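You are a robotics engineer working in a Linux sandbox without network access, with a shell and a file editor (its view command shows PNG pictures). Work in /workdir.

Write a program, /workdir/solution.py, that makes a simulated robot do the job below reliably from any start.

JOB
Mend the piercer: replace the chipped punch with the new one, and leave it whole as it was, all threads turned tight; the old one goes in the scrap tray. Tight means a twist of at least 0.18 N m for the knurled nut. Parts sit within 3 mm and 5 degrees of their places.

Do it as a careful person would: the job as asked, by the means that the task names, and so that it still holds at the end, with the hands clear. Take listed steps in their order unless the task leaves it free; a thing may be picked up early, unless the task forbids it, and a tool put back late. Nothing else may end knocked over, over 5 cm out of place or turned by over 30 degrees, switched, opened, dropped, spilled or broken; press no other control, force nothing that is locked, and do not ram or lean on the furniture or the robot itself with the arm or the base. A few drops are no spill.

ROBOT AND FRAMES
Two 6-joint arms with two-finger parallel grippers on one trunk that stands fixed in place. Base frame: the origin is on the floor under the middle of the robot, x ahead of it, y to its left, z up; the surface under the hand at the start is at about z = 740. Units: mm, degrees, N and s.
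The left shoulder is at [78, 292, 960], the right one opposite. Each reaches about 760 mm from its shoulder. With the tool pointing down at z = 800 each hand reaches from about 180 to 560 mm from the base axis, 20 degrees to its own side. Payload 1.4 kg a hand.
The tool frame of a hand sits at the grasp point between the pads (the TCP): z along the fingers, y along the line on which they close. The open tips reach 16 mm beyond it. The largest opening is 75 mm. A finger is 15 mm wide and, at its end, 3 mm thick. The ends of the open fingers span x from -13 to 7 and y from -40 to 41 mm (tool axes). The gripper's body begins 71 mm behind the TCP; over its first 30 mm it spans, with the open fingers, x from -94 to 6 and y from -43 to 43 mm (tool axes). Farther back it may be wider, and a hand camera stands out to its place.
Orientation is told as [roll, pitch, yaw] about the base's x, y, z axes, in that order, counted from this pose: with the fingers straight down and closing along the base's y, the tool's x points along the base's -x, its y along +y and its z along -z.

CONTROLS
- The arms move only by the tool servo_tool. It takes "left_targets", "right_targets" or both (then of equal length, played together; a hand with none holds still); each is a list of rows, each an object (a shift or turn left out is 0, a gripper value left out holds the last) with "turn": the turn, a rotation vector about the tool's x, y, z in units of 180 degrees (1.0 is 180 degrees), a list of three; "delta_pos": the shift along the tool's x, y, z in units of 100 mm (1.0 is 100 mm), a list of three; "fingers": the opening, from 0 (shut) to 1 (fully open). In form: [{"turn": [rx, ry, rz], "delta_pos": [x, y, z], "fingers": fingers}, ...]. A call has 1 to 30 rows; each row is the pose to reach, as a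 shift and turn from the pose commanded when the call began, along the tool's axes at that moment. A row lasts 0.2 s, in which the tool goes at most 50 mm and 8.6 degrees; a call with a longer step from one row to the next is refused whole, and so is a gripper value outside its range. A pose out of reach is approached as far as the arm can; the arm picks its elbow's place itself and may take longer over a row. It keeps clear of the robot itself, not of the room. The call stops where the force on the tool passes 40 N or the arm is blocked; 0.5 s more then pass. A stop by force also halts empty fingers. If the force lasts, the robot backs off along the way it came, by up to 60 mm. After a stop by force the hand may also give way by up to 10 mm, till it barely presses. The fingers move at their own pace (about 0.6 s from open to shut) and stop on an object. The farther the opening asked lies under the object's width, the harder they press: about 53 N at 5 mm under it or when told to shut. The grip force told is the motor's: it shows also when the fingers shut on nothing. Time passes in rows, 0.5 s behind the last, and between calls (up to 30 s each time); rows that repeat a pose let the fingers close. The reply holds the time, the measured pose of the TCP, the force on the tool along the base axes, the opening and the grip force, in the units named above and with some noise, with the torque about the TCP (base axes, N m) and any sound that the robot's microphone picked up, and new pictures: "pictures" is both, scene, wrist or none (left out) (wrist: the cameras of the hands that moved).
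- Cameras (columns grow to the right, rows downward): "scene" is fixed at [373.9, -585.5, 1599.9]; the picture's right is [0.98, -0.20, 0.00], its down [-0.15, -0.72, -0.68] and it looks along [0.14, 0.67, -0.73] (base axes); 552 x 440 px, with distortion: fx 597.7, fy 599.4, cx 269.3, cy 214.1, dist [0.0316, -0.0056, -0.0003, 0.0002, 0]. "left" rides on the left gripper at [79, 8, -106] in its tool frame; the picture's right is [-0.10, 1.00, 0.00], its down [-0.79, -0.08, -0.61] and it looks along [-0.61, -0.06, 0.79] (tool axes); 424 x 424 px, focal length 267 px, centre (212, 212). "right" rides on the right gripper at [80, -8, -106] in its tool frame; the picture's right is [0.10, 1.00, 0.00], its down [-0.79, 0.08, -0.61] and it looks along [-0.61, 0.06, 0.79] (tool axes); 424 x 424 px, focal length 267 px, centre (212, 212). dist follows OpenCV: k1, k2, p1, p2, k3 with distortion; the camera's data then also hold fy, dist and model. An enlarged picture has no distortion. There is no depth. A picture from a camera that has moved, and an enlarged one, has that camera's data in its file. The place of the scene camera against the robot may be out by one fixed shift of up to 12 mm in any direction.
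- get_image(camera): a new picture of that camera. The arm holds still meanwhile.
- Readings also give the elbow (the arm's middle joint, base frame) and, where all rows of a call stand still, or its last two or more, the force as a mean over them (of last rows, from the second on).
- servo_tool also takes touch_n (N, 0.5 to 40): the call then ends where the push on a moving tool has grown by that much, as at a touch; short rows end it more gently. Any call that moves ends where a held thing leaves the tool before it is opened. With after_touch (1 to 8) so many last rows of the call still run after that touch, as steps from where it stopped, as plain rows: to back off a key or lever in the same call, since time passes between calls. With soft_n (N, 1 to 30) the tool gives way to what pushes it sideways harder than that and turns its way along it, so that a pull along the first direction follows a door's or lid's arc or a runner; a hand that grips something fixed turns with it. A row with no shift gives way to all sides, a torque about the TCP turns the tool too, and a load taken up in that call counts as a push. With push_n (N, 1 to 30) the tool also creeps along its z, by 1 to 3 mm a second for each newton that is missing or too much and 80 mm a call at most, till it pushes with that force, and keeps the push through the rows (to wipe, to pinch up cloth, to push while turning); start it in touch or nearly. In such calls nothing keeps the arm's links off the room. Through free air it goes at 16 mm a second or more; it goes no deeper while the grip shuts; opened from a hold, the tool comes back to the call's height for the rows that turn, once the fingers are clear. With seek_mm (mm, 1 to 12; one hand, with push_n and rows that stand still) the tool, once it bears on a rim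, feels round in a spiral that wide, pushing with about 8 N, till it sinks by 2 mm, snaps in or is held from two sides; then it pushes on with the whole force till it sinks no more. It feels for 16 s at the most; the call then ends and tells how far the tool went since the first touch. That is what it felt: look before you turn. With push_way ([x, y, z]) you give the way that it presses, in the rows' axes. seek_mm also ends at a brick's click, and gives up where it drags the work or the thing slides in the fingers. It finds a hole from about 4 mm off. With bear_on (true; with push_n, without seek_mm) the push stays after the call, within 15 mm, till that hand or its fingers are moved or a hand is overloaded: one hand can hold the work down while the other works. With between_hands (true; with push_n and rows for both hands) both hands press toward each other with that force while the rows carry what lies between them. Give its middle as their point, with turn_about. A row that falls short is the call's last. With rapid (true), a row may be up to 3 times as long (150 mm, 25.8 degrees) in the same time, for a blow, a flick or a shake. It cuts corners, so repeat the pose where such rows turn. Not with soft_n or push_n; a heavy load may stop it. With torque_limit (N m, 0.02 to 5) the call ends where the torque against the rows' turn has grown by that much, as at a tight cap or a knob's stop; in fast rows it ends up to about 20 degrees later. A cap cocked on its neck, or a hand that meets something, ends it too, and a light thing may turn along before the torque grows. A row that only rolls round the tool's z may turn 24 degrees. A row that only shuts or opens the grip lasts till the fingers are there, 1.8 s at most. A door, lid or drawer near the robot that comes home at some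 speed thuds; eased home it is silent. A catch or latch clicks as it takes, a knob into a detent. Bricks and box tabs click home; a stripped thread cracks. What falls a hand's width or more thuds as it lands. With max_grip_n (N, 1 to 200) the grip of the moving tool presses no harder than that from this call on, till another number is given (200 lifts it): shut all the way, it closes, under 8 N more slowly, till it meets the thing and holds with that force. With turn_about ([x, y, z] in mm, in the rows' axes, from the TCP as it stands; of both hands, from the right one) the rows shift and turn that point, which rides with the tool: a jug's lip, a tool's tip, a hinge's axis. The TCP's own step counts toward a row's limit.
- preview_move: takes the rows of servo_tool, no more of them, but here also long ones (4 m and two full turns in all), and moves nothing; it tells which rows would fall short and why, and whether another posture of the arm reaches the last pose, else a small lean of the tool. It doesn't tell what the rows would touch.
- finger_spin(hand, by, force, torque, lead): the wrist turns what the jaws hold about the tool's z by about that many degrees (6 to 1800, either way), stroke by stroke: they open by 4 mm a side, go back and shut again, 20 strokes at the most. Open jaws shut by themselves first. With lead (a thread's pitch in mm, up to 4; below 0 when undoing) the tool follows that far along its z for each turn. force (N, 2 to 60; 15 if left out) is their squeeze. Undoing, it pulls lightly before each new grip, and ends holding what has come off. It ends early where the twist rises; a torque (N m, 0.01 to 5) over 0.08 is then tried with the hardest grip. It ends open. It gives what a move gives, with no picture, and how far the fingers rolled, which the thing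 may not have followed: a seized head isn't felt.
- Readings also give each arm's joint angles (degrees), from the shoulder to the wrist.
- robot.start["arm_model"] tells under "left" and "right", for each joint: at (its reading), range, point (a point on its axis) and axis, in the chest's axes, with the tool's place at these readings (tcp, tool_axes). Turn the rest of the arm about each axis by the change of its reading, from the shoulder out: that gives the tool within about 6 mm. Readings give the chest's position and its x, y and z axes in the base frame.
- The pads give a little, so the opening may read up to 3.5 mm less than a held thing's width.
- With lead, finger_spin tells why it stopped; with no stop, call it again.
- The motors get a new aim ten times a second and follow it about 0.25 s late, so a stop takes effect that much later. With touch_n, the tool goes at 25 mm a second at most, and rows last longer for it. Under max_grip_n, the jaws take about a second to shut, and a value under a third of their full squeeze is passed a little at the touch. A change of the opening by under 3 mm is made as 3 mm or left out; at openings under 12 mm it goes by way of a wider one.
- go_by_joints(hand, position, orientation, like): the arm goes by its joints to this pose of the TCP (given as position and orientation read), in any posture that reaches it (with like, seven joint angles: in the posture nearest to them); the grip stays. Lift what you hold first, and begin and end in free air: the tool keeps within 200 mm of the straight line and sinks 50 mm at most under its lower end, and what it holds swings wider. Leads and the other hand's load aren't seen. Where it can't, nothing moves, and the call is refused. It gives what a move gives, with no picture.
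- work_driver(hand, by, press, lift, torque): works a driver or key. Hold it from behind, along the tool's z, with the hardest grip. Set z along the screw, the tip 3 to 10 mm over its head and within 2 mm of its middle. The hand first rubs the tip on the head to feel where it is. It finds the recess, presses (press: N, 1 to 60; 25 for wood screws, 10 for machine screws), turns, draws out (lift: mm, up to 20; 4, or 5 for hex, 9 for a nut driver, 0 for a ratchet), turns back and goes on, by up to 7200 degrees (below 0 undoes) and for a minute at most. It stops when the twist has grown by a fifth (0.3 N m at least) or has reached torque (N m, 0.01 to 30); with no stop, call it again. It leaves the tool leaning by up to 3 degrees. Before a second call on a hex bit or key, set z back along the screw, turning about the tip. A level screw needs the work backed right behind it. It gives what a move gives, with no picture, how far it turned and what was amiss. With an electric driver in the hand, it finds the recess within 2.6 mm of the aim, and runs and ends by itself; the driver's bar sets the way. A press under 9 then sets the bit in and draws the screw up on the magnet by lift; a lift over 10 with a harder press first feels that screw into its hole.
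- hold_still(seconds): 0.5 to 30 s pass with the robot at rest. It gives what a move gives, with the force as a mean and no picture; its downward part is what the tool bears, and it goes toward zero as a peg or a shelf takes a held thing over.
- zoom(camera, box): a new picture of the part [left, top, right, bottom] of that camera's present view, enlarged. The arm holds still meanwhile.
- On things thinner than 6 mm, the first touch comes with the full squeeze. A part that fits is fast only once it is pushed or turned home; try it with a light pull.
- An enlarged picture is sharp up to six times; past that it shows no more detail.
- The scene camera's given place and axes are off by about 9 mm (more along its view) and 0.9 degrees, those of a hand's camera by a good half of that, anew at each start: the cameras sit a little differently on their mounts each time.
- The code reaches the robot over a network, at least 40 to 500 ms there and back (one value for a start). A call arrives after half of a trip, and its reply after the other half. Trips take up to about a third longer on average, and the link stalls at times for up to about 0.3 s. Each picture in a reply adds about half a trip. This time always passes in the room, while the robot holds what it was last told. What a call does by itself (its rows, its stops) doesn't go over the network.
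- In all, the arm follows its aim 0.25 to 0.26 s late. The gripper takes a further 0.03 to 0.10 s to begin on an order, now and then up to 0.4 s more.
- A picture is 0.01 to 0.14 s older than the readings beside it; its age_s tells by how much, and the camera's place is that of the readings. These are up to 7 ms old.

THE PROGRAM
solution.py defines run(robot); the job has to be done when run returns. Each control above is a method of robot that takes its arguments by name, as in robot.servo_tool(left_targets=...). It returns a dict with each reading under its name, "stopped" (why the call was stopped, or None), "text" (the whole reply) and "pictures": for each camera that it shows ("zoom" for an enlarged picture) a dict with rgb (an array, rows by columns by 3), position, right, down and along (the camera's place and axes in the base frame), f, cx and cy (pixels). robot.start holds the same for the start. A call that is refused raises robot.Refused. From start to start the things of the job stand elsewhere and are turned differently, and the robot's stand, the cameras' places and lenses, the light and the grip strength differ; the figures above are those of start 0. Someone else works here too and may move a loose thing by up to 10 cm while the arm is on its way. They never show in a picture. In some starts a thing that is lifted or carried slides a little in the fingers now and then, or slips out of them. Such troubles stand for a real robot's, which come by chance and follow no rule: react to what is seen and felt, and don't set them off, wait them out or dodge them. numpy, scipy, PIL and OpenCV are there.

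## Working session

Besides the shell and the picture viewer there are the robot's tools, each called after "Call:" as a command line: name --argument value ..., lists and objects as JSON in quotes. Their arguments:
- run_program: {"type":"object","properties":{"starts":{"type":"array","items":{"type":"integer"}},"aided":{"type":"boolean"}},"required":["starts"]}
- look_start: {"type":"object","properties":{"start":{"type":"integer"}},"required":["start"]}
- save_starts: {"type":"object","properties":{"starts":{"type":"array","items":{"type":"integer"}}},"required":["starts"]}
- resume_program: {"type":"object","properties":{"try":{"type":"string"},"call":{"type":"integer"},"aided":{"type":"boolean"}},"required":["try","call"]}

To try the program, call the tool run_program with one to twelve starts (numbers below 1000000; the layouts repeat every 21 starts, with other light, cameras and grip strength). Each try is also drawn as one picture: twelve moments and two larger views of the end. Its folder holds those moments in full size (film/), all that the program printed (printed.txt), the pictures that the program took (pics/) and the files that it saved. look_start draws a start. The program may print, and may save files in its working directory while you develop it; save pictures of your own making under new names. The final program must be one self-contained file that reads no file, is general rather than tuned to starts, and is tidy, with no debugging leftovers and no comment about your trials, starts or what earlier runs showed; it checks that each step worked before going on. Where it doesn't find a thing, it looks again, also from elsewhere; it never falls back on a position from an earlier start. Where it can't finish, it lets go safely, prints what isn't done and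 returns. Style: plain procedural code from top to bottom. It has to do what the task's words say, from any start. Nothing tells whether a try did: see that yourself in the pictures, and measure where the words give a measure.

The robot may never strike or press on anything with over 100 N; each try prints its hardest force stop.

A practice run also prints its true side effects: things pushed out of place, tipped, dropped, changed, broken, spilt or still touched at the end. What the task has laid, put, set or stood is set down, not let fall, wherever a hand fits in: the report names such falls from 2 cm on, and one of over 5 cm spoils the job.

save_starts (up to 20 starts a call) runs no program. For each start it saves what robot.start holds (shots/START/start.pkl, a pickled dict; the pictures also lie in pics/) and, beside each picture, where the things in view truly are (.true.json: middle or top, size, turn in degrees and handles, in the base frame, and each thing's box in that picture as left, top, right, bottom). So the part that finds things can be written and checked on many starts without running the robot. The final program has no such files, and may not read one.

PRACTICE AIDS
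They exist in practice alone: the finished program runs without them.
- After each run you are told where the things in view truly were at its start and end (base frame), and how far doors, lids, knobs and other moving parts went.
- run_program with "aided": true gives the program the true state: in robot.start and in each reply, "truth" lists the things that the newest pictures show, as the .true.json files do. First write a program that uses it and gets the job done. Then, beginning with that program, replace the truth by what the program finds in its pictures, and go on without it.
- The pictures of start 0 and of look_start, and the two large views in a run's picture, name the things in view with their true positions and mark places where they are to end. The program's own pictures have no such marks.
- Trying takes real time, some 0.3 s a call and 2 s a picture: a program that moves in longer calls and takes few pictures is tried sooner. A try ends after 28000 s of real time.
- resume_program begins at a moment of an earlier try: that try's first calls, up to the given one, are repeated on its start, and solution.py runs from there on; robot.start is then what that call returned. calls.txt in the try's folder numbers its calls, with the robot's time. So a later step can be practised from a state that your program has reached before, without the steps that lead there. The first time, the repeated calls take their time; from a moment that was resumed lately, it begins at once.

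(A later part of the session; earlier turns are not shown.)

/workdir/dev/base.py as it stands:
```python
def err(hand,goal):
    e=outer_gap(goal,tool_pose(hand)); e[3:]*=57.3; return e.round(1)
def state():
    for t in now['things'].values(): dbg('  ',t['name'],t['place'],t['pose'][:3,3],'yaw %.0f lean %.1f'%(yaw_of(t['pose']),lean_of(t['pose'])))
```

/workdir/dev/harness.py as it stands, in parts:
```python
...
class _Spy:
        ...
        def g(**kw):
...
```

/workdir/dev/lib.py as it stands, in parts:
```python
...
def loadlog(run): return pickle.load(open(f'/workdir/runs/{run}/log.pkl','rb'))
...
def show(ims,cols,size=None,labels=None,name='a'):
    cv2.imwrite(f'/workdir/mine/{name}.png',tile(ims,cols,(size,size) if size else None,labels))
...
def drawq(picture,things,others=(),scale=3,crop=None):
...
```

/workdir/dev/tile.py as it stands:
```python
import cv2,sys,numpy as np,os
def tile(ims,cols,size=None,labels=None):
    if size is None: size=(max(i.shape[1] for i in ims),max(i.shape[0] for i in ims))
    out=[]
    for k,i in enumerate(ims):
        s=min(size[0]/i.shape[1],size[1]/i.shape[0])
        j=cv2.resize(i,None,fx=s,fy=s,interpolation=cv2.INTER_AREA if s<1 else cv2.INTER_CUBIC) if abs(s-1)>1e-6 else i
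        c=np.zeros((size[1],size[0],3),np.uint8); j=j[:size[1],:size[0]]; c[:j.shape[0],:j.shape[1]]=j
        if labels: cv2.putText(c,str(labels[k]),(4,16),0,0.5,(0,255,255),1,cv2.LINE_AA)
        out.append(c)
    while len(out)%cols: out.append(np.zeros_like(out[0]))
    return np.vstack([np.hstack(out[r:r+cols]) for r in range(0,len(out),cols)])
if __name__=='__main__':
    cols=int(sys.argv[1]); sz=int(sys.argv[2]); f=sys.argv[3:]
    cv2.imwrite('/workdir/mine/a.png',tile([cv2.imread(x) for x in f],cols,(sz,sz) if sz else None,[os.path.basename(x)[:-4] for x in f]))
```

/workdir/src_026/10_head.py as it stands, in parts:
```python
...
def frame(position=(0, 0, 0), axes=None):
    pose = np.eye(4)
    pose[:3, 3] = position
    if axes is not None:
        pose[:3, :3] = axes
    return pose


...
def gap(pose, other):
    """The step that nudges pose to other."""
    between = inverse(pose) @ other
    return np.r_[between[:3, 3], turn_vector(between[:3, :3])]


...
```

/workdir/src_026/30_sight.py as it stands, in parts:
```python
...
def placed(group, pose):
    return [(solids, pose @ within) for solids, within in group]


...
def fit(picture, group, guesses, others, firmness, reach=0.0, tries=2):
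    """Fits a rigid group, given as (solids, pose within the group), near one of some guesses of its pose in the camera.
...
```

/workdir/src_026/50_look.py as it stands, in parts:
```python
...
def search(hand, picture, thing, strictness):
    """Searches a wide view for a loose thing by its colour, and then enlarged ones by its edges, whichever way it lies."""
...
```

```bash
cd /workdir && cat src/80_nuts* src/90_run*; cat dev/mk.sh dev/harness.py dev/pv.py; ls runs | tail -20
```

```text
# ---------------------------------------------------------------- the nuts

def on_stud(nut, yaw, height=0.0):
    return upright(*nut['seat'][:2, 3], nut['pose'][2, 3] + height, yaw)


def plan_strokes(nut):
    """The hand and the ends of its swing for turning a nut on its stud; the nut gets the grip for that."""
    points, best = edge_points(standing(nut)), (-np.inf,)
    points = points[points[:, 2] > PLATE_TOP + 2]
    for hand in HANDS:
        for tilt in range(5, 41, 5):
            yaws = heading(hand, nut['seat'][:3, 3]) + np.arange(-90, 91, 10)
            eases = [ease(hand, on_stud(nut, yaw) @ inverse(grip_of(nut, tilt)), nut['width'] + SPARE, points, 40) for yaw in yaws]
            for low, high in zip(*np.triu_indices(len(yaws), 3)):
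                least = min(eases[low:high + 1])
                best = max(best, (min(1.5 * least, 0.3 + 0.7 * least) * (high - low + 3) - tilt / 8, hand, tilt, yaws[low], yaws[high]))
    _, hand, tilt, low, high = best
    nut['grip'] = grip_of(nut, tilt)
    dbg('strokes', hand, tilt, round(low), round(high), [round(posture(hand, on_stud(nut, y) @ inverse(nut['grip']))[1]) for y in (low, high)])
    return hand, low, high


def reach_nut(nut, clockwise):
    """Brings a hand round a nut on its stud; gives the hand and the yaws at which its strokes start and end.

    The plan is made again after a look from above the nut, as that shows how far the arm truly reaches.
    """
    for again in (False, True):
        hand, low, high = plan_strokes(nut)
        start, end = (high, low) if clockwise else (low, high)
        nut['pose'] = on_stud(nut, start)
        if not again:
            travel(hand, nut['pose'] @ inverse(nut['grip']), nut['width'] + SPARE)
            look(hand)
    reach_for(hand, nut, nut['grip'])
    return hand, start, end


def pinch(hand, nut, force):
    set_fingers(hand, 0, max_grip_n=force)
    if abs(opening(hand) - nut['width']) > 5:
        set_fingers(hand, nut['width'] + SPARE)
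        raise Missed('the fingers have not got the %s' % nut['name'])


def swing(hand, nut, start, end, height=0.0):
    """Turns the hand, and the nut in it, from one yaw to another."""
    yaws = np.linspace(start, end, 1 + int(np.ceil(abs(end - start) / 7.5)))[1:]
    follow(hand, [on_stud(nut, yaw, height) @ inverse(nut['grip']) for yaw in yaws], trust=0)


def swing_back(hand, nut, start, end):
    """Opens the fingers and turns them round the nut for a new grip."""
    set_fingers(hand, nut['width'] + SPARE)
    yaws = np.linspace(start, end, 1 + int(np.ceil(abs(end - start) / 7.5)))[1:]
    path = [on_stud(nut, yaw, min(16, 3 * k)) for k, yaw in enumerate(yaws)] + [on_stud(nut, end, z) for z in (16, 12, 8, 4, 0)]
    follow(hand, [pose @ inverse(nut['grip']) for pose in path], trust=0.4)
    nut['pose'] = on_stud(nut, end)
    close_in(hand, nut, nut['grip'], 3.0)


def twist(hand):
    """The torque with which the hand turns clockwise about its fingers."""
    return -np.dot(now['reading'][hand + '_wrist_torque'], read_pose(hand)[:3, 2])


def unscrew(nut):
    """Turns a nut off its thread and lifts it on the stud; gives the hand that holds it."""
    hand, start, end = reach_nut(nut, False)
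    for k in range(70):
        pinch(hand, nut, 200 if nut['pose'][2, 3] < PLATE_TOP + 1 else 40)
        swing(hand, nut, start, end)
        if nut['pose'][2, 3] > THREAD_TOP - 2:
            pose, before = on_stud(nut, end), tool_pose(hand)
            move(hand, raised(pose, 15) @ inverse(nut['grip']), stride=3, trust=0)
            dbg2('pulled', k, nut['pose'][2, 3], tool_pose(hand)[2, 3] - before[2, 3], opening(hand))
            if tool_pose(hand)[2, 3] - before[2, 3] > 7 and opening(hand) > nut['width'] - 4:
                dbg('off after', k, nut['pose'][2, 3])
                nut['pose'] = tool_pose(hand) @ inverse(before) @ pose
                shut_on(hand, nut, nut['grip'])
                return hand
        swing_back(hand, nut, end, start)
    raise Stuck('the %s does not come off' % nut['name'])


def tighten(hand, nut, start, end):
    """Turns a nut on in small steps with the hardest grip; says whether the twist has shown it to be tight."""
    pinch(hand, nut, 200)
    twists = [twist(hand)]
    for yaw in np.arange(start, end + 3, -4):
        swing(hand, nut, yaw, yaw - 4)
        twists.append(twist(hand))
        nut['pose'] = on_stud(nut, yaw - 4)
        if twists[-1] > 0.45 or np.sum(np.array(twists) > 0.32) >= 3:
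            dbg('tight', nut['pose'][2, 3], np.array(twists))
            return True
    dbg('not tight', nut['pose'][2, 3], np.array(twists))
    return False


def screw_on(nut):
    """Runs a nut down its stud and tightens it."""
    hand, start, end = reach_nut(nut, True)
    heights, hard = [np.inf, np.inf], False
    for _ in range(70):
        heights.append(nut['pose'][2, 3])
        stalled = heights[-1] > heights[-3] - 0.3
        if heights[-1] < PLATE_TOP + 2 and (hard or stalled):
            if tighten(hand, nut, start, end):
                relax(hand)
                set_fingers(hand, nut['width'] + SPARE)
                dbg('heights', np.array(heights[2:]))
                return
        else:
            pinch(hand, nut, 40 if stalled else 25)
            swing(hand, nut, start, end, -8 if stalled else -2)
            hard = twist(hand) > 0.14
            dbg2('twist', twist(hand))
        swing_back(hand, nut, end, start)
    raise Stuck('the %s does not go tight' % nut['name'])


# ---------------------------------------------------------------- the job

def take(thing, destination):
    """Takes hold of a thing and gives the hand that has it.

    If no grip suits both ends, because of the reach or of the way that it lies, the thing is bound for a halfway place first.
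    """
    thing['bound for'] = destination
    if thing['solids'] is NUT and thing['place'] == 'holder':
        return unscrew(thing)
    lean, plans = lean_of(thing['pose']), []
    ways = [stood_up, laid_ready, laid_down] if thing['round'] and lean > 1 else [aside] * int(thing['pose'][0, 3] > -70)
    for way in [destination] * int(destination is not on_the_holder or not thing['round'] or lean < 25) + ways:
        plans.append((*plan_move(thing, way(thing)), way))
        if plans[-1][0] > 0.1:
            break
    value, hand, grip, thing['pose'], thing['bound for'] = max(plans, key=lambda plan: plan[0])
    tool = thing['pose'] @ inverse(grip)
    dbg('plan', thing['name'], thing['bound for'].__name__, np.array([plan[0] for plan in plans]), hand, 'lean %.0f tilt %.0f yaw %.0f' % (lean, np.degrees(np.arcsin(-tool[2, 0])), yaw_of(tool)))
    far, cramped = posture(hand, tool)[0] < -4, clearance(tool, thing['width'] + SPARE, edge_points(standing(thing))) < 1
    propped = not thing['round'] and lean_of(thing['pose']) > 10
    if (far or cramped or propped or thing['cramped']) and thing['place'] == 'loose' and np.ptp(extent(thing, thing['pose'])[:, 2]) < 48:
        rake(thing)
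    if posture(hand, tool)[0] < -8:
        raise Missed('the %s is out of reach' % thing['name'])
    reach_for(hand, thing, grip)
    shut_on(hand, thing, grip)
    return hand


def lies_in_tray(thing):
    tray = now['things']['tray']
    locate(tray)
    return (np.abs(extent(thing, inverse(tray['pose']) @ thing['pose'])) < (53, 68, 70)).all()


def bring(thing, destination):
    """Brings a thing to a destination, and begins anew wherever it is missed or lost."""
    for _ in range(16):
        try:
            locate(thing)
            hand = next((hand for hand in HANDS if now[hand]['held'] is thing), None)
            if not hand and destination is in_the_tray and lies_in_tray(thing):
                return
            if put(hand or take(thing, destination), thing, thing['bound for']) and thing['bound for'] is destination:
                return
        except Missed as trouble:
            dbg('MISSED', trouble)
            thing['place'] = None
    raise Stuck('the %s could not be brought to its place' % thing['name'])


def fasten(nut):
    for _ in range(5):
        locate(nut)
        if nut['place'] != 'holder':
            bring(nut, on_the_holder)
        try:
            return screw_on(nut)
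        except Missed as trouble:
            dbg('MISSED', trouble)
            nut['place'] = None
    raise Stuck('the %s could not be screwed on' % nut['name'])


def check_scrap(punch):
    """Looks again that the old punch is in the tray, whatever has been moved meanwhile."""
    for _ in range(3):
        punch['place'] = now['things']['tray']['place'] = None
        locate(now['things']['tray'])
        locate(punch)
        if lies_in_tray(punch):
            return
        bring(punch, in_the_tray)
    raise Stuck('the chipped punch does not stay in the tray')


def add_thing(name, solids, place, pose, **traits):
    """Notes a thing. Its stances (yaw, lean) are the chief ways that it may lie, and its tumbles the ways that it may differ from them.

    The fingers take it at its waist and reach past that by the bite.
    """
    now['things'][name] = {'name': name, 'solids': solids, 'points': edge_points([(solids, np.eye(4))]), 'place': place, 'pose': pose,
                           'round': False, 'least': 0.4, 'cramped': False, 'stances': [(0, 0)] + [(yaw, 90) for yaw in range(0, 180, 30)],
                           'tumbles': [np.eye(3)], 'heights': [0], 'near seat': place == 'holder', **traits}


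def know_things():
    pocket, block = upright(0, 0, POCKET_FLOOR), upright(0, 0, BLOCK_TOP)
    rolls = [tipped(0, 0), tipped(0, 180)] + [tipped(yaw, lean) for lean, step in ((93, 18), (50, 30), (125, 45)) for yaw in range(0, 360, step)]
    skews = [turn(np.radians(skew)) for skew in itertools.product((0, -14, 14), (0, -25, 25, 60, -60), (0, -9, 9))]
    punch = dict(round=True, least=0.23, tumbles=rolls, width=17.6, waist=30, bite=8, weight=1.1, seat=pocket, play=1, rim=BLOCK_TOP)
    add_thing('tray', TRAY, None, upright(30, 200), stances=[(yaw, 0) for yaw in range(-90, 90, 10)])
    add_thing('stand', STAND, None, upright(30, -200), least=0.23, stances=[(yaw, 0) for yaw in range(-45, 45, 15)])
    add_thing('new punch', NEW_PUNCH, None, upright(30, -200), aside=(-70, -130), **punch)
    add_thing('chipped punch', OLD_PUNCH, 'holder', pocket, aside=(-70, 130), **punch)
    add_thing('plate', PLATE, 'holder', block, stances=[(yaw, 0) for yaw in range(-90, 90, 5)], tumbles=skews, width=44, waist=5, bite=3.5, weight=5.3,
              seat=block, play=1, rim=PUNCH_TOP, aside=(-125, 0))
    for side, y in zip(('right', 'left'), STUDS):
        add_thing(side + ' nut', NUT, 'holder', upright(0, y, PLATE_TOP), round=True, tumbles=rolls, width=26, waist=10, bite=6, weight=0.4,
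                  seat=upright(0, y, THREAD_TOP), play=0.2, rim=STUD_TOP, aside=(-115, 1.9 * y), heights=[0, -3.5, -7])


def set_up(robot):
    now.update(robot=robot, reading=robot.start, things={})
    know_things()
    for hand in HANDS:
        set_up_arm(hand, robot.start)
        lens = robot.start['pictures'][hand]
        now[hand].update(lens=lens, camera=camera_in_tool(hand, lens), calibrated=False, sighted=False, parked=False, bench=upright(500, 0, 752),
                         doubt=np.diag(np.r_[np.radians([1.5, 3, 3, 4, 2, 2]), 40, 40, 6, np.radians(10)] ** 2))


def look_round():
    for hand in HANDS:
        survey(hand)
        travel(hand, view_pose(hand, 30, 190 * side_of(hand)))
        review(hand, look(hand))
    locate(now['things']['tray'])
    locate(now['things']['new punch'])


def withdraw():
    """Sets down whatever is still held, and takes both hands away."""
    for hand in HANDS:
        try:
            if now[hand]['held'] and not put(hand, now[hand]['held'], aside):
                set_down(hand, now[hand]['held'], aside(now[hand]['held'])[0])
                let_go(hand, 'loose')
        except Missed as trouble:
            print('While letting go:', trouble)
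    for hand in HANDS:
        park(hand)


def run(robot):
    set_up(robot)
    things = now['things']
    steps = [('find the parts', look_round),
             ('take the right nut off', bring, things['right nut'], aside),
             ('take the left nut off', bring, things['left nut'], aside),
             ('take the plate off', bring, things['plate'], aside),
             ('put the chipped punch in the tray', bring, things['chipped punch'], in_the_tray),
             ('fit the new punch', bring, things['new punch'], on_the_holder),
             ('put the plate on', bring, things['plate'], on_the_holder),
             ('screw the left nut on tight', fasten, things['left nut']),
             ('screw the right nut on tight', fasten, things['right nut']),
             ('check that the chipped punch is in the tray', check_scrap, things['chipped punch'])]
    try:
        while steps:
            steps[0][1](*steps[0][2:])
            steps.pop(0)
        print('The piercer is mended.')
    except (Stuck, Missed, robot.Refused) as trouble:
        print('Stopped: %s. Not done: %s.' % (trouble, '; '.join(step[0] for step in steps)))
    withdraw()
#!/bin/bash
# mk.sh [experiment]: builds solution.py
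cd /workdir; if [ -z "$1" ]; then cat src/*.py > solution.py; else cat src/*.py dev/harness.py dev/base.py dev/$1.py > solution.py; fi; python3 -m py_compile solution.py

# ======== dev harness
import pickle as _pk, copy as _cp, traceback as _tb, sys as _sys, time as _time
_T0=_time.time(); _LOG=[]; _OUT=open('log.txt','w'); _N=[0]; _SNAP={}; _TRUTH={}; _DROP=[]
np.set_printoptions(precision=2,suppress=True,linewidth=220)
def dbg(*a):
    print('[%d t%.0f w%.0f]'%(_N[0],now['reading']['t'] if 'reading' in now else 0,_time.time()-_T0),*a,file=_OUT,flush=True); dbg2(*a)
_OUT2=open('all.txt','w')
def dbg2(*a): print('[%d]'%_N[0],*a,file=_OUT2,flush=True)
def snapshot(name=''): pass
class _Spy:
    def __init__(s,r): s._r=r; s.start=r.start; s.Refused=r.Refused
    def __getattr__(s,n):
        f=getattr(s._r,n)
        def g(**kw):
            inj=False
            if n=='servo_tool' and _DROP:
                h='left' if 'left_targets' in kw else 'right'; rows=kw[h+'_targets']; t=now[h]['held']
                if t and _DROP[0]<len(rows):
                    k=_DROP.pop(); rows=rows[:k+3]; inj=True
                    kw[h+'_targets']=rows[:k]+[{**x,'fingers':(t['width']+7)/75} for x in rows[k:]+rows[-1:]]+[{**rows[-1],'fingers':0}]*3
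                    kw[h+'_targets']=kw[h+'_targets'][-30:] if len(kw[h+'_targets'])<=30 else kw[h+'_targets'][:29]+[{**kw[h+'_targets'][28],'fingers':0}]
                elif t: _DROP[0]-=len(rows)
            r=f(**kw); _N[0]+=1
            if inj:
                r=dict(f(**{h+'_targets':[{'fingers':0}]})); _N[0]+=1; r['stopped']='injected drop of '+t['name']; now['reading']=r
                dbg('DROP',t['name'],(tool_pose(h)@t['grip'])[:3,3])
            if r.get('stopped'): dbg('STOPPED',n,r['stopped'])
            extra=[l for l in r['text'].split('\n') if l and not l.startswith(('t:','left_','right_','chest','left joints','right joints','taken','stops so far','stopped in')) and 'an f, cx' not in l]
            if extra: dbg('TEXT',str(extra)[:260])
            _LOG.append((n,{k:v for k,v in kw.items() if not k.endswith('targets')},{k:v for k,v in r.items() if k not in('pictures','text')}))
            if r.get('truth'): _TRUTH['last']=r['truth']
            return r
        return g
def draw(picture,things,others=(),scale=2):
    im=cv2.resize(picture['rgb'][:,:,::-1],None,fx=scale,fy=scale,interpolation=cv2.INTER_CUBIC)
    pts,_,_=visible_edges(picture,things,list(others))
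    for p in (project(picture,pts)+0.5)*scale-0.5: cv2.circle(im,(int(p[0]*16),int(p[1]*16)),12,(0,255,0),-1,cv2.LINE_AA,4)
    return im
_fit=fit; _FITS=[]
def _name(group):
    for k,v in globals().items():
        if v is group[0][0] and k.isupper(): return k
    return 'other'
def fit(picture,group,guess,others,firmness,reach=0.0,tries=2):
    f=_fit(picture,group,guess,others,firmness,reach,tries)
    g=gap(guess[0],f['pose']); g[3:]*=57.3
    dbg2('  fit#%d'%len(_FITS),_name(group),'sc %.2f n %d'%(f['score'],f['count']),g.round(1))
    _FITS.append(dict(call=_N[0],name=_name(group),picture=picture,group=group,guess=guess,others=others,firmness=firmness,reach=reach,tries=tries,found=f))
    return f
def _wrap(body):
    def run(robot):
        try: body(_Spy(robot))
        except Exception: _tb.print_exc(file=_OUT); print('EXC',_tb.format_exc().strip().split('\n')[-1][:150])
        _pk.dump(dict(log=_LOG,fits=_FITS,snap=_SNAP),open('log.pkl','wb')); _OUT.flush()
    return run
_search=search
def search(hand,picture,thing,strictness):
    _SNAP[_N[0],thing['name']]=dict(hand=hand,picture=picture,now=_cp.deepcopy({k:v for k,v in now.items() if k!='robot' and k!='reading'}),reading={k:v for k,v in now['reading'].items() if k!='pictures'})
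    for t in _SNAP[_N[0],thing['name']]['now']['things'].values(): t.pop('bound for',0)
    tr=_TRUTH.get('last'); _SNAP[_N[0],thing['name']]['truth']=tr
    _search(hand,picture,thing,strictness)
    if tr and thing['name'] not in('stand','tray'):
        L=tr if isinstance(tr,list) else tr['things']; o=[t for t in L if t['name']=='punch holder']
        if o: _TRUTH['o']=np.r_[o[0]['centre'][:2],752]
        dbg('   truth',[(np.round(np.array(t['centre'])-_TRUTH.get('o',0)).tolist(),t['yaw'],t['tilt']) for t in L if t['name'].split()[-1]==thing['name'].split()[-1] and ('punch' not in t['name'] or t['name']==thing['name'])])
# pv.py COLS SIZE RUN:CALL[:x,y,half] ... : the pictures nearest after these calls
exec(open('/workdir/dev/lib.py').read())
ims=[];lab=[];C={}
for a in sys.argv[3:]:
    run,call,*c=a.split(':'); run=run.replace('_','_start')
    if run not in C: C[run]=loadlog(run)['fits']
    f=next(f for f in C[run] if f['call']>=int(call)); im=f['picture']['rgb'][:,:,::-1].astype(float)
    if c:
        x,y,h=map(int,c[0].split(',')); im=im[max(0,y-h):y+h,max(0,x-h):x+h]
    ims.append(np.clip(im*min(2.5,100/np.median(im)),0,255).astype(np.uint8)); lab.append('%s %d'%(run,f['call']))
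show([cv2.resize(i,(int(sys.argv[2]),)*2,interpolation=cv2.INTER_CUBIC) for i in ims],int(sys.argv[1]),int(sys.argv[2]),lab)
025_start21
025_start24
025_start26
025_start28
025_start31
025_start32
025_start39
025_start40
026_start41
026_start43
026_start44
026_start46
026_start48
026_start50
026_start51
026_start54
026_start56
026_start57
026_start58
026_start59
```

```bash
cd /workdir && grep -n "new punch" runs/026_start54/log.txt | head -5; awk -F'[][ ]' '$2>=355 && $2<=470' runs/026_start54/all.txt | grep -v short | cut -c1-200 | head -120
```

```text
5:[21 t25 w50] search new punch 0.01 from [  7.07 139.44  12.  ] at [ 32.15 145.22   1.76] lean 86
6:[23 t29 w58] search new punch 0.26 from [247.61 -56.13  -0.  ] at [203.57 -29.33  23.44] lean 51
7:[25 t32 w71] search new punch 0.07 from [ -1.81 141.9    0.  ] at [  7.56 128.54  34.16] lean 110
8:[27 t35 w80] search new punch 0.01 from [ 46.34 142.5   12.  ] at [ 73.83 144.06  -4.06] lean 104
11:[42 t56 w125] search new punch 0.43 from [  93.06 -223.29   12.  ] at [ 111.75 -220.78   28.15] lean 0
[359]   fit#128 HOLDER sc 0.81 n 101 [-0.7  6.   0.1 -0.8 -0.2  0.2]
[361]   fit#129 OLD_PUNCH sc 0.54 n 104 [ 0.7  0.1  1.  -1.6 -0.2  0. ]
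[361] grip 0.5374806518763839 [ 0.73  0.08  1.05 -0.03 -0.    0.  ]
[361]   fit#130 TRAY sc 0.69 n 213 [-6.8  0.  -0.2 -0.1  0.2  0.5]
[361] confirm tray 0.69 [ 29.84 211.96   0.83] lean 0
[361]   fit#131 TRAY sc 0.68 n 213 [ 0.   0.  -0.  -0.1  0.2  0. ]
[361] confirm tray 0.68 [ 29.85 211.96   0.8 ] lean 0
[363] set down [ 0.27  0.1  -0.7 ] [-1.0, 0.0, 6.0]
[368]   fit#132 HOLDER sc 0.78 n 144 [-1.3  4.3  2.2 -2.  -0.2  0. ]
[368]   fit#133 OLD_PUNCH sc 0.53 n 102 [ 1.8 -3.1 -0.2  0.  -0.  -0. ]
[368] confirm chipped punch 0.53 [ 31.89 202.15   3.13] lean 0
[368] put chipped punch loose [ 31.89 202.15   3.13] lean 0
[368] plan new punch on_the_holder [0.43] right lean 0 tilt 40 yaw 15
[372]   fit#134 HOLDER sc 0.00 n 0 [0. 0. 0. 0. 0. 0.]
[372]   fit#135 NEW_PUNCH sc 0.70 n 143 [ 4.  -0.6 -1.5  0.3  0.1 -0. ]
[372] confirm new punch 0.7 [ 115.72 -220.3    -1.35] lean 0
[375]   fit#136 HOLDER sc 0.00 n 0 [0. 0. 0. 0. 0. 0.]
[375]   fit#137 NEW_PUNCH sc 0.64 n 143 [ 0.4 -2.1  0.2  0.4  0.1 -0. ]
[375] confirm new punch 0.64 [ 116.65 -222.27   -1.17] lean 0
[375] close in [-0.27  2.39 49.66] [ 0.09 -0.27  0.23]
[378]   fit#138 HOLDER sc 0.00 n 0 [0. 0. 0. 0. 0. 0.]
[378]   fit#139 NEW_PUNCH sc 0.58 n 140 [ 0.7  2.1 -0.4  0.5  0.1  0. ]
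[378] confirm new punch 0.58 [ 116.76 -220.04   -1.6 ] lean 0
[378] close in [-0.48 -1.45  1.09] [0.05 0.23 0.19]
[379] convey [(106, -224, 15), (76, -224, 22), (46, -224, 22), (16, -224, 22), (-13, -224, 22), (-42, -224, 15), (-72, -224, 15), (-82, -205, 16), (-81, -178, 32), (-80, -150, 32), (-80, -123, 20), (-
[385]   fit#140 HOLDER sc 0.75 n 326 [ 2.  -1.8  2.   0.3  1.7  0.2]
[387]   fit#141 NEW_PUNCH sc 0.23 n 110 [ 2.8 -0.8 -1.5 -0.8 -3.2 -0. ]
[387]   fit#142 NEW_PUNCH sc 0.25 n 118 [ 3.1 -0.5 -1.4  0.5 -5.1  0. ]
[390]   fit#143 HOLDER sc 0.78 n 341 [-2.8  3.5 -1.5  0.5  1.2  0.4]
[392]   fit#144 NEW_PUNCH sc 0.27 n 79 [ 1.4 -0.3 -6.9 -0.3 -2.2  0. ]
[392]   fit#145 NEW_PUNCH sc 0.29 n 80 [ 1.8 -0.4 -7.4 -0.4 -3.6  0. ]
[392] stroke new punch 4 lag [ 6.63  3.24 12.9 ] off [ 8.8   0.56 18.23] F [0.3, -0.8, 3.1]
[395]   fit#146 HOLDER sc 0.76 n 351 [-0.4  0.9 -0.7  0.1  0.8  0.1]
[397]   fit#147 NEW_PUNCH sc 0.32 n 101 [-4.  -1.8 -2.4 -0.1 -3.7 -0. ]
[397]   fit#148 NEW_PUNCH sc 0.33 n 95 [-3.2 -1.7 -2.3  0.  -4.9  0. ]
[397] stroke new punch 4 lag [ 3.21  1.99 13.31] off [ 3.12  1.67 17.93] F [-1.5, -2.9, 3.7]
[400]   fit#149 HOLDER sc 0.77 n 349 [-0.2  0.3 -0.2  0.   0.6  0.1]
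[402]   fit#150 NEW_PUNCH sc 0.29 n 91 [ 1.2 -1.1 -4.7  0.1 -2.9  0. ]
[402]   fit#151 NEW_PUNCH sc 0.32 n 95 [ 2.3 -1.1 -4.8 -0.  -2.9  0. ]
[402] stroke new punch 4 lag [ 4.66  4.15 14.24] off [ 4.45  4.3  18.19] F [1.5, -1.2, 6.1]
[405]   fit#152 HOLDER sc 0.75 n 352 [-0.5  0.3 -0.6  0.2  0.6  0.1]
[407]   fit#153 NEW_PUNCH sc 0.30 n 68 [ 3.1  0.6 -4.4  0.2 -2.4  0. ]
[407]   fit#154 NEW_PUNCH sc 0.21 n 88 [ 3.4 -2.  -1.6 -1.4 -0.6  0. ]
[407] stroke new punch 4 lag [ 1.48  0.61 12.64] off [ 1.66  0.88 16.9 ] F [-0.7, -1.2, 5.2]
[410]   fit#155 HOLDER sc 0.75 n 350 [-0.5  0.6 -0.3  0.2  0.5  0.2]
[412]   fit#156 NEW_PUNCH sc 0.24 n 85 [ 0.8 -2.2 -4.9  0.6  2.3 -0. ]
[412]   fit#157 NEW_PUNCH sc 0.21 n 94 [-0.3 -2.4 -1.4 -1.3 -2.4 -0. ]
[412] stroke new punch 4 lag [ 1.42  2.8  12.55] off [ 1.57  2.67 16.51] F [-1.6, -1.4, 4.9]
[415]   fit#158 HOLDER sc 0.74 n 349 [-0.2  0.2 -0.5  0.1  0.3  0. ]
[417]   fit#159 NEW_PUNCH sc 0.25 n 83 [-0.3 -2.4 -2.  -1.2 -3.1 -0. ]
[417]   fit#160 NEW_PUNCH sc 0.23 n 97 [ 0.1 -2.4 -0.1 -0.8 -7.9 -0. ]
[417] stroke new punch 4 lag [ 1.7   2.72 12.34] off [ 1.66  2.95 16.62] F [-1.4, -2.4, 7.1]
[420]   fit#161 HOLDER sc 0.74 n 322 [ 0.5 -0.6 -0.   0.2  0.3  0.1]
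[422]   fit#162 NEW_PUNCH sc 0.26 n 75 [ 1.8 -2.2 -0.  -1.  -6.4  0. ]
[422]   fit#163 NEW_PUNCH sc 0.25 n 82 [ 1.3 -2.2  0.4 -0.8 -8.8  0. ]
[422] stroke new punch 4 lag [1.73 4.73 6.52] off [ 1.02  5.63 10.46] F [-0.2, -1.3, 5.8]
[425]   fit#164 HOLDER sc 0.75 n 324 [-0.8  1.3 -0.4  0.2  0.2  0.1]
[427]   fit#165 NEW_PUNCH sc 0.28 n 74 [ 1.9 -2.6 -0.5 -1.7 -2.6 -0. ]
[427]   fit#166 NEW_PUNCH sc 0.23 n 83 [ 1.8 -2.6  0.8 -1.1 -9.4  0. ]
[427] stroke new punch 4 lag [-0.79 -0.36  5.64] off [-0.09 -1.22  9.93] F [-1.9, -2.2, 5.4]
[430]   fit#167 HOLDER sc 0.75 n 322 [-0.1  0.3 -0.2  0.2  0.2 -0. ]
[432]   fit#168 NEW_PUNCH sc 0.23 n 77 [ 2.7 -2.3 -5.6 -0.3  0.2  0. ]
[432]   fit#169 NEW_PUNCH sc 0.26 n 82 [-0.1 -2.6  0.6 -1.1 -8.1 -0. ]
[432] stroke new punch 4 lag [0.3  0.13 5.71] off [0.38 0.24 9.87] F [-0.6, -2.7, 7.5]
[435]   fit#170 HOLDER sc 0.75 n 324 [-0.   0.1 -0.2  0.2  0.2  0.1]
[437]   fit#171 NEW_PUNCH sc 0.26 n 75 [-0.1 -2.6 -0.1 -1.4 -4.1  0. ]
[437]   fit#172 NEW_PUNCH sc 0.24 n 86 [  2.3  -2.5   4.7  -0.2 -10.2   0. ]
[437] stroke new punch 4 lag [0.62 0.01 5.51] off [0.53 0.32 9.78] F [-2.8, -3.6, 7.2]
[440]   fit#173 HOLDER sc 0.76 n 324 [ 0.   0.6 -0.3  0.2  0.2  0.1]
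[442]   fit#174 NEW_PUNCH sc 0.25 n 74 [ 0.5 -2.4 -1.1 -1.2 -4.8  0. ]
[442]   fit#175 NEW_PUNCH sc 0.25 n 75 [ 2.  -2.2 -0.6 -0.9 -7.5  0. ]
[442] stroke new punch 4 lag [0.91 1.07 5.38] off [0.79 0.89 9.72] F [-2.5, -3.8, 8.0]
[445]   fit#176 HOLDER sc 0.76 n 325 [ 0.1  0.3 -0.3  0.2  0.2  0. ]
[447]   fit#177 NEW_PUNCH sc 0.25 n 76 [-1.2 -2.5 -1.  -1.2 -4.   0. ]
[447]   fit#178 NEW_PUNCH sc 0.27 n 75 [  1.8  -2.2  -0.7  -0.6 -11.1   0. ]
[447] stroke new punch 4 lag [1.24 1.06 5.5 ] off [1.04 1.26 9.73] F [-4.7, -4.8, 8.8]
[450]   fit#179 HOLDER sc 0.73 n 331 [ 0.   0.5  0.1  0.1  0.1 -0. ]
[452]   fit#180 NEW_PUNCH sc 0.26 n 71 [-0.7 -2.3  0.8 -1.5 -0.9 -0. ]
[452]   fit#181 NEW_PUNCH sc 0.23 n 86 [ 6.4 -1.7  4.2  0.1 -4.4 -0. ]
[452] stroke new punch 4 lag [1.49 2.05 5.89] off [1.41 1.87 9.7 ] F [-1.5, -3.8, 10.0]
[455]   fit#182 HOLDER sc 0.73 n 328 [-0.1  0.4 -0.2  0.1  0.2  0.1]
[457]   fit#183 NEW_PUNCH sc 0.27 n 76 [ 0.4 -2.3  0.7 -1.1 -4.9  0. ]
[457]   fit#184 NEW_PUNCH sc 0.26 n 84 [-4.3 -2.9  6.5 -0.1 -3.7 -0. ]
[457] stroke new punch 4 lag [1.25 2.14 5.64] off [1.35 2.1  9.75] F [-2.9, -5.3, 10.7]
[460]   fit#185 HOLDER sc 0.74 n 329 [ 0.1  0.3 -0.5  0.1  0.2  0.1]
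[462]   fit#186 NEW_PUNCH sc 0.25 n 71 [-0.4 -2.3 -0.7 -1.1 -3.2  0. ]
[462]   fit#187 NEW_PUNCH sc 0.24 n 78 [ 1.1 -2.2  0.3 -0.7 -7.4  0. ]
[462] stroke new punch 4 lag [1.45 2.39 5.6 ] off [1.45 2.56 9.71] F [-2.2, -4.6, 10.5]
[465]   fit#188 HOLDER sc 0.73 n 329 [ 0.   0.4 -0.3  0.1  0.1 -0. ]
[467]   fit#189 NEW_PUNCH sc 0.25 n 76 [-0.9 -2.3 -1.7 -1.  -3.8 -0. ]
[467]   fit#190 NEW_PUNCH sc 0.28 n 72 [ 2.1 -2.  -0.5 -0.5 -9.   0. ]
[467] stroke new punch 4 lag [1.51 2.95 5.53] off [1.52 2.82 9.79] F [-3.8, -5.3, 12.3]
[470]   fit#191 HOLDER sc 0.73 n 326 [ 0.   0.3 -0.1  0.1  0.2  0.1]
```

```bash
cd /workdir && cat dev/lib.py | head -40; python3 dev/pv.py 3 420 026_54:375 026_54:378 026_54:385 026_54:387 026_54:390 026_54:392 026_54:422 026_54:437 026_54:467
```

```text
import sys,glob,json,pickle,os
sys.path.insert(0,'/workdir/dev')
exec(''.join(open(f).read() for f in sorted(glob.glob('/workdir/src/*.py'))))
from tile import tile
np.set_printoptions(precision=2,suppress=True,linewidth=220)
def loadpic(p):
    d=json.load(open(p[:-4]+'.json')); d['rgb']=cv2.imread(p)[:,:,::-1].copy(); return d
def loadlog(run): return pickle.load(open(f'/workdir/runs/{run}/log.pkl','rb'))
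def draw(picture,things,others=(),scale=2,size=12):
    im=cv2.resize(picture['rgb'][:,:,::-1],None,fx=scale,fy=scale,interpolation=cv2.INTER_CUBIC)
    pts,_,_=visible_edges(picture,things,list(others))
    for p in (project(picture,pts)+0.5)*scale-0.5: cv2.circle(im,(int(p[0]*16),int(p[1]*16)),size,(0,255,0),-1,cv2.LINE_AA,4)
    return im
def show(ims,cols,size=None,labels=None,name='a'):
    cv2.imwrite(f'/workdir/mine/{name}.png',tile(ims,cols,(size,size) if size else None,labels))
def all_points(things):
    return np.vstack([carry(pose,outline(s,inverse(pose)[:3,3])[:,:3]) for s,pose in things])
def bundle(items,G,free,iters=5,prior=2.0,widths=(2.5,1.5,1.0)):
    """items: dicts picture, model(G)->group, pose, others(G), firmness"""
    G=dict(G); G0=dict(G)
    for it in range(iters):
        A=np.eye(len(free))/prior**2; b=np.array([G0[k]-G[k] for k in free])/prior**2; scs=[]; cache={}
        def M(model,k):
            if (id(model),k) not in cache: cache[id(model),k]=model(G if k is None else {**G,k:G[k]+0.002})
            return cache[id(model),k]
        for item in items:
            pic=item['picture']; group=M(item['model'],None); F=item.get('firmness',firm(30,30,30,6,6,6)); oth=item.get('others',[])
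            f=snap(pic,group,item['pose'],oth,item['pose'],F,widths); T=item['pose']=f['pose']; scs.append(f['score'])
            pts,nrm,con=visible_edges(pic,placed(group,T),oth); P=all_points(placed(group,T))
            idx=np.array([np.argmin(((P-p)**2).sum(1)) for p in pts])
            px=project(pic,pts); off,st=nearby_edges(smooth(pic,0.7),px,nrm,con,2.5*widths[0]+1)
            wd=widths[0] if it<iters-2 else widths[-1]
            m=st*np.exp(-0.5*(off/wd)**2); w=m/(m.sum(1,keepdims=True)+0.15); r=(w*off).sum(1)/(w.sum(1)+1e-9); w=w.sum(1)
            bs=np.c_[nrm,-(nrm*pts[:,:2]).sum(1)/pts[:,2]]*(pic['f']/pts[:,2:])@T[:3,:3]
            Jp=np.c_[bs,np.cross(carry(inverse(T),pts),bs)]; Jg=[]
            for k in free:
                Pk=all_points(placed(M(item['model'],k),T))
                Jg.append(((project(pic,Pk[idx])-px)*nrm).sum(1)/0.002 if len(Pk)==len(P) else 0*r)
            Jg=np.array(Jg).T; s=np.sqrt(w)[:,None]; Jp=Jp*s;Jg=Jg*s;r=r*s[:,0]
            Q=np.eye(len(r))-Jp@np.linalg.solve(Jp.T@Jp+F,Jp.T)
```

View /workdir/mine/a.png

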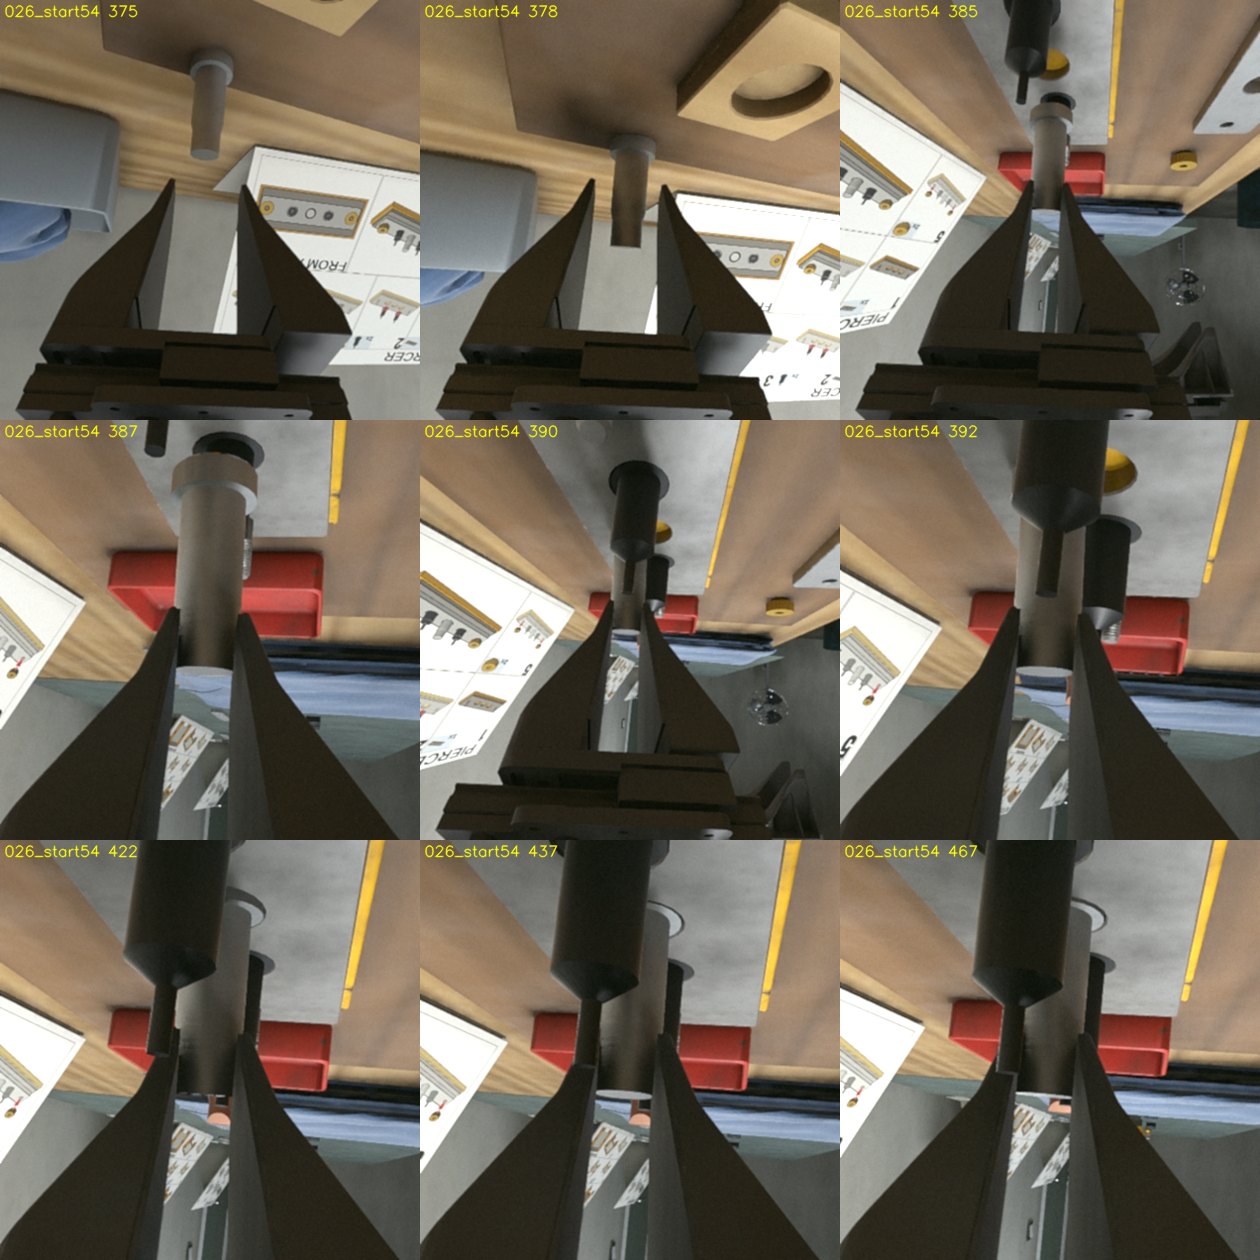

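```bash
cd /workdir && sed -n 40,80p dev/lib.py; cat dev/sub.py; python3 - <<'E'
import re,glob,numpy as np
for name in ('new punch','plate','nut'):
    L=[]
    for f in sorted(glob.glob('runs/02[56]_*/log.txt')):
        if '026_start54' in f: continue
        for l in open(f):
            m=re.search(r'stroke (?:left |right )?%s (-?\d+) lag \[(.*?)\] off \[(.*?)\]'%name,l)
            if m and m[1]=='4': L.append((float(m[2].split()[2]),f.split('/')[1],l.split()[0]))
    L.sort(); print(name,len(L),[round(x[0],1) for x in L[:3]],L[-8:])
E
grep -h "\] grip" runs/026_*/all.txt | awk '{gsub(/[][]/," "); s=sqrt($4*$4+$5*$5+$6*$6); if (s>4) print}' | head -30; grep -c "\] grip" runs/026_*/all.txt
```

```text
            Q=np.eye(len(r))-Jp@np.linalg.solve(Jp.T@Jp+F,Jp.T)
            A+=Jg.T@Q@Jg; b+=Jg.T@Q@r
        d=np.linalg.solve(A,b)
        for k,x in zip(free,d): G[k]+=np.clip(x,-1,1)
        print(it,'%.3f'%np.mean(scs),{k:round(float(G[k]),2) for k in free})
    print('sd',dict(zip(free,np.sqrt(np.diag(np.linalg.inv(A))).round(2))))
    return G
def dbg(*a): pass
def dbg2(*a): pass
def snapshot(*a): pass
def drawq(picture,things,others=(),scale=3,crop=None):
    im=cv2.resize(picture['rgb'][:,:,::-1],None,fx=scale,fy=scale,interpolation=cv2.INTER_CUBIC)
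    g=min(3,130/np.median(im)); im=np.clip(im*g,0,255).astype(np.uint8)
    pts,n,c=visible_edges(picture,things,list(others)); px=project(picture,pts)
    off,st=nearby_edges(smooth(picture,0.7),px,n,c,3.5); m=(st*np.exp(-0.5*off**2)).max(1)
    for p,q in zip((px+0.5)*scale-0.5,m): cv2.circle(im,(int(p[0]*16),int(p[1]*16)),18,(0,255,0) if q>0.6 else (255,255,0) if q>0.3 else (0,0,255),-1,cv2.LINE_AA,4)
    if crop:
        a=np.maximum((px.min(0)-crop)*scale,0).astype(int); b=((px.max(0)+crop)*scale).astype(int); im=im[a[1]:b[1],a[0]:b[0]]
    return im
def refit(f): return fit(f['picture'],f['group'],f['guess'],f['others'],f['firmness'],f['reach'],f['tries'])
def drawf(f,g=None,scale=3,crop=10): return drawq(f['picture'],placed(f['group'],(g or f['found'])['pose']),f['others'],scale,crop)
def sub(p,a,b,n=1):
    p='/workdir/src/'+p if '/' not in p else p
    s=open(p).read(); assert a in s,(p,a); open(p,'w').write(s.replace(a,b) if n==0 else s.replace(a,b,n))
def cut(p,a,b,new):
    p='/workdir/src/'+p if '/' not in p else p
    s=open(p).read(); i=s.index(a); j=s.index(b,i+1) if b else len(s); open(p,'w').write(s[:i]+new+s[j:])
new punch 28 [-1.0, -0.6, -0.5] [(2.17, '026_start48', '[457'), (2.38, '025_start32', '[480'), (2.9, '026_start46', '[375'), (3.32, '026_start51', '[379'), (3.36, '026_start57', '[422'), (4.77, '025_start21', '[403'), (4.98, '025_start21', '[408'), (7.54, '025_start21', '[398')]
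plate 18 [-4.3, -1.7, -1.5] [(0.28, '026_start43', '[378'), (0.3, '026_start50', '[437'), (0.87, '026_start56', '[431'), (1.12, '025_start39', '[573'), (1.58, '025_start28', '[458'), (1.64, '026_start41', '[381'), (1.84, '026_start57', '[456'), (3.56, '025_start31', '[588')]
nut 35 [-1.0, -0.7, -0.7] [(1.64, '026_start57', '[502'), (1.77, '025_start24', '[679'), (1.97, '025_start21', '[745'), (2.04, '026_start48', '[523'), (2.05, '026_start51', '[598'), (2.08, '025_start24', '[518'), (2.11, '025_start31', '[723'), (3.99, '026_start58', '[637')]
 153  grip 0.7374643684960427   4.11  0.14  6.14 -0.   -0.01 -0.   
 268  grip 0.8092860871037848   3.27 -0.07  5.15  0.   -0.01 -0.   
 410  grip 0.8581840443068728   5.3  -0.1  -4.08 -0.    0.01  0.   
 564  grip 0.7912446288303636   4.49  0.   -3.47 -0.    0.    0.   
 254  grip 0.7784766556008763   3.56 -0.34  4.8   0.   -0.01 -0.   
 567  grip 0.7044464080689439  -5.62  0.07  3.71  0.    0.    0.   
 138  grip 0.7410991303523778   4.59  0.06  9.86  0.   -0.    0.   
 286  grip 0.7768225714334847  -2.55 -0.13  5.45  0.    0.01 -0.   
 630  grip 0.781012061065517   4.4   0.07 -3.93  0.01  0.    0.   
 612  grip 0.6976454606397741  -5.82 -0.09  4.45 -0.   -0.    0.   
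 158  grip 0.8270050151770059   4.63 -0.02  1.01 -0.   -0.02  0.   
 518  grip 0.8645829679740398   4.49 -0.11 -2.55  0.01  0.01 -0.   
 289  grip 0.7947643281007953   3.55  0.16  4.19  0.   -0.01  0.   
 463  grip 0.8090553306672228   -0.24   0.21 -12.37   0.     0.14  -0.   
 298  grip 0.7771849528186887   3.9  -0.06  4.87  0.   -0.02  0.   
 311  grip 0.713590379155978   4.54  0.1   6.19  0.   -0.05 -0.   
 523  grip 0.3405779990823925   0.59 -0.65  4.48 -0.01 -0.04 -0.   
 538  grip 0.3316392414211693  -2.75 -0.83  3.57 -0.01 -0.02 -0.   
 543  grip 0.34559416186305314  -6.22 -0.73  2.71  0.   -0.01 -0.   
 151  grip 0.7188405219575265   4.3   0.26  7.51  0.    0.   -0.   
 629  grip 0.7619431363988136   5.4   0.22 -4.3  -0.    0.   -0.   
 338  grip 0.7746692996980653   2.81  0.03  8.    0.   -0.01  0.   
 465  grip 0.7539892366982226  -0.02  0.05 -5.22  0.03  0.    0.   
 497  grip 0.7715359311396588   4.71  0.05 -4.58 -0.    0.01  0.   
 417  grip 0.7919553604077034   0.01  0.05 -6.38  0.02 -0.    0.01 
 474  grip 0.7978253298687316   5.12  0.05 -4.64  0.    0.   -0.   
runs/026_start41/all.txt:15
runs/026_start43/all.txt:17
runs/026_start44/all.txt:16
runs/026_start46/all.txt:17
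runs/026_start48/all.txt:18
runs/026_start50/all.txt:22
runs/026_start51/all.txt:15
runs/026_start54/all.txt:8
runs/026_start56/all.txt:16
runs/026_start57/all.txt:18
runs/026_start58/all.txt:16
runs/026_start59/all.txt:15
```

```bash
cd /workdir && cat > dev/a30.py <<'E'
exec(open('/workdir/dev/lib.py').read())
F=loadlog('026_start54')['fits']
ims=[]
for k in (141,144,162,171):
    f=F[k]; g=f['guess'][0]
    for dz in (0,-6,-12,-18,-24,-30):
        r=fit(f['picture'],f['group'],[g@frame((0,0,dz))],f['others'],f['firmness'],6,2)
        d=gap(g,r['pose']); d[3:]*=57.3
        print(k,dz,round(r['score'],2),r['count'],d)
        if dz in(0,-18): ims.append(cv2.resize(drawq(f['picture'],placed(f['group'],r['pose']),f['others'],2),(420,420)))
show(ims,4,420)
E
python3 dev/a30.py
```

```text
141 0 0.23 110 [ 2.8  -0.81 -1.53 -0.79 -3.16 -0.  ]
141 -6 0.2 109 [ 1.87 -1.   -2.02 -1.06 -1.16  0.01]
141 -12 0.62 111 [ -0.15  -0.65 -16.91  -0.41  -2.77  -0.  ]
141 -18 0.61 111 [ -0.14  -0.64 -16.9   -0.41  -2.8   -0.  ]
141 -24 0.6 110 [  0.68  -0.6  -17.92  -0.36  -0.6    0.  ]
141 -30 0.29 119 [ -1.65  -0.32 -23.42   0.3   -1.24  -0.  ]
144 0 0.27 79 [ 1.43 -0.33 -6.9  -0.29 -2.16  0.  ]
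144 -6 0.54 68 [ -3.6   -0.2  -13.07   0.4    5.91  -0.  ]
144 -12 0.6 70 [ -0.72  -0.28 -16.45   0.23  -3.43  -0.  ]
144 -18 0.59 70 [ -0.72  -0.27 -16.5    0.24  -3.3    0.  ]
144 -24 0.59 70 [ -0.22  -0.21 -16.6    0.28  -3.37   0.  ]
144 -30 0.32 56 [ -0.94  -0.55 -30.39  -0.29  -1.41   0.  ]
162 0 0.26 75 [ 1.75 -2.15 -0.04 -0.97 -6.36  0.01]
162 -6 0.3 72 [ 3.92 -0.35 -6.24  0.34 -1.49  0.  ]
162 -12 0.61 64 [ -5.69   0.2  -14.65   0.75  -1.34   0.  ]
162 -18 0.63 64 [ -5.6    0.22 -14.69   0.76  -1.31   0.  ]
162 -24 0.51 60 [ -1.02   0.87 -18.41   0.65   2.08   0.  ]
162 -30 0.34 52 [ -1.1    0.67 -29.43   0.02   0.31  -0.  ]
171 0 0.26 75 [-0.12 -2.6  -0.09 -1.44 -4.08  0.  ]
171 -6 0.43 70 [-7.74 -0.25 -5.68  0.68  1.2   0.  ]
171 -12 0.8 58 [  0.26   0.66 -18.06   0.19   3.35   0.  ]
171 -18 0.81 62 [  0.47   0.69 -18.16   0.19   3.56   0.  ]
171 -24 0.81 62 [  0.5    0.7  -18.19   0.19   3.63   0.  ]
171 -30 0.38 45 [ -1.52  -0.07 -29.43  -0.47  -2.65   0.  ]
```

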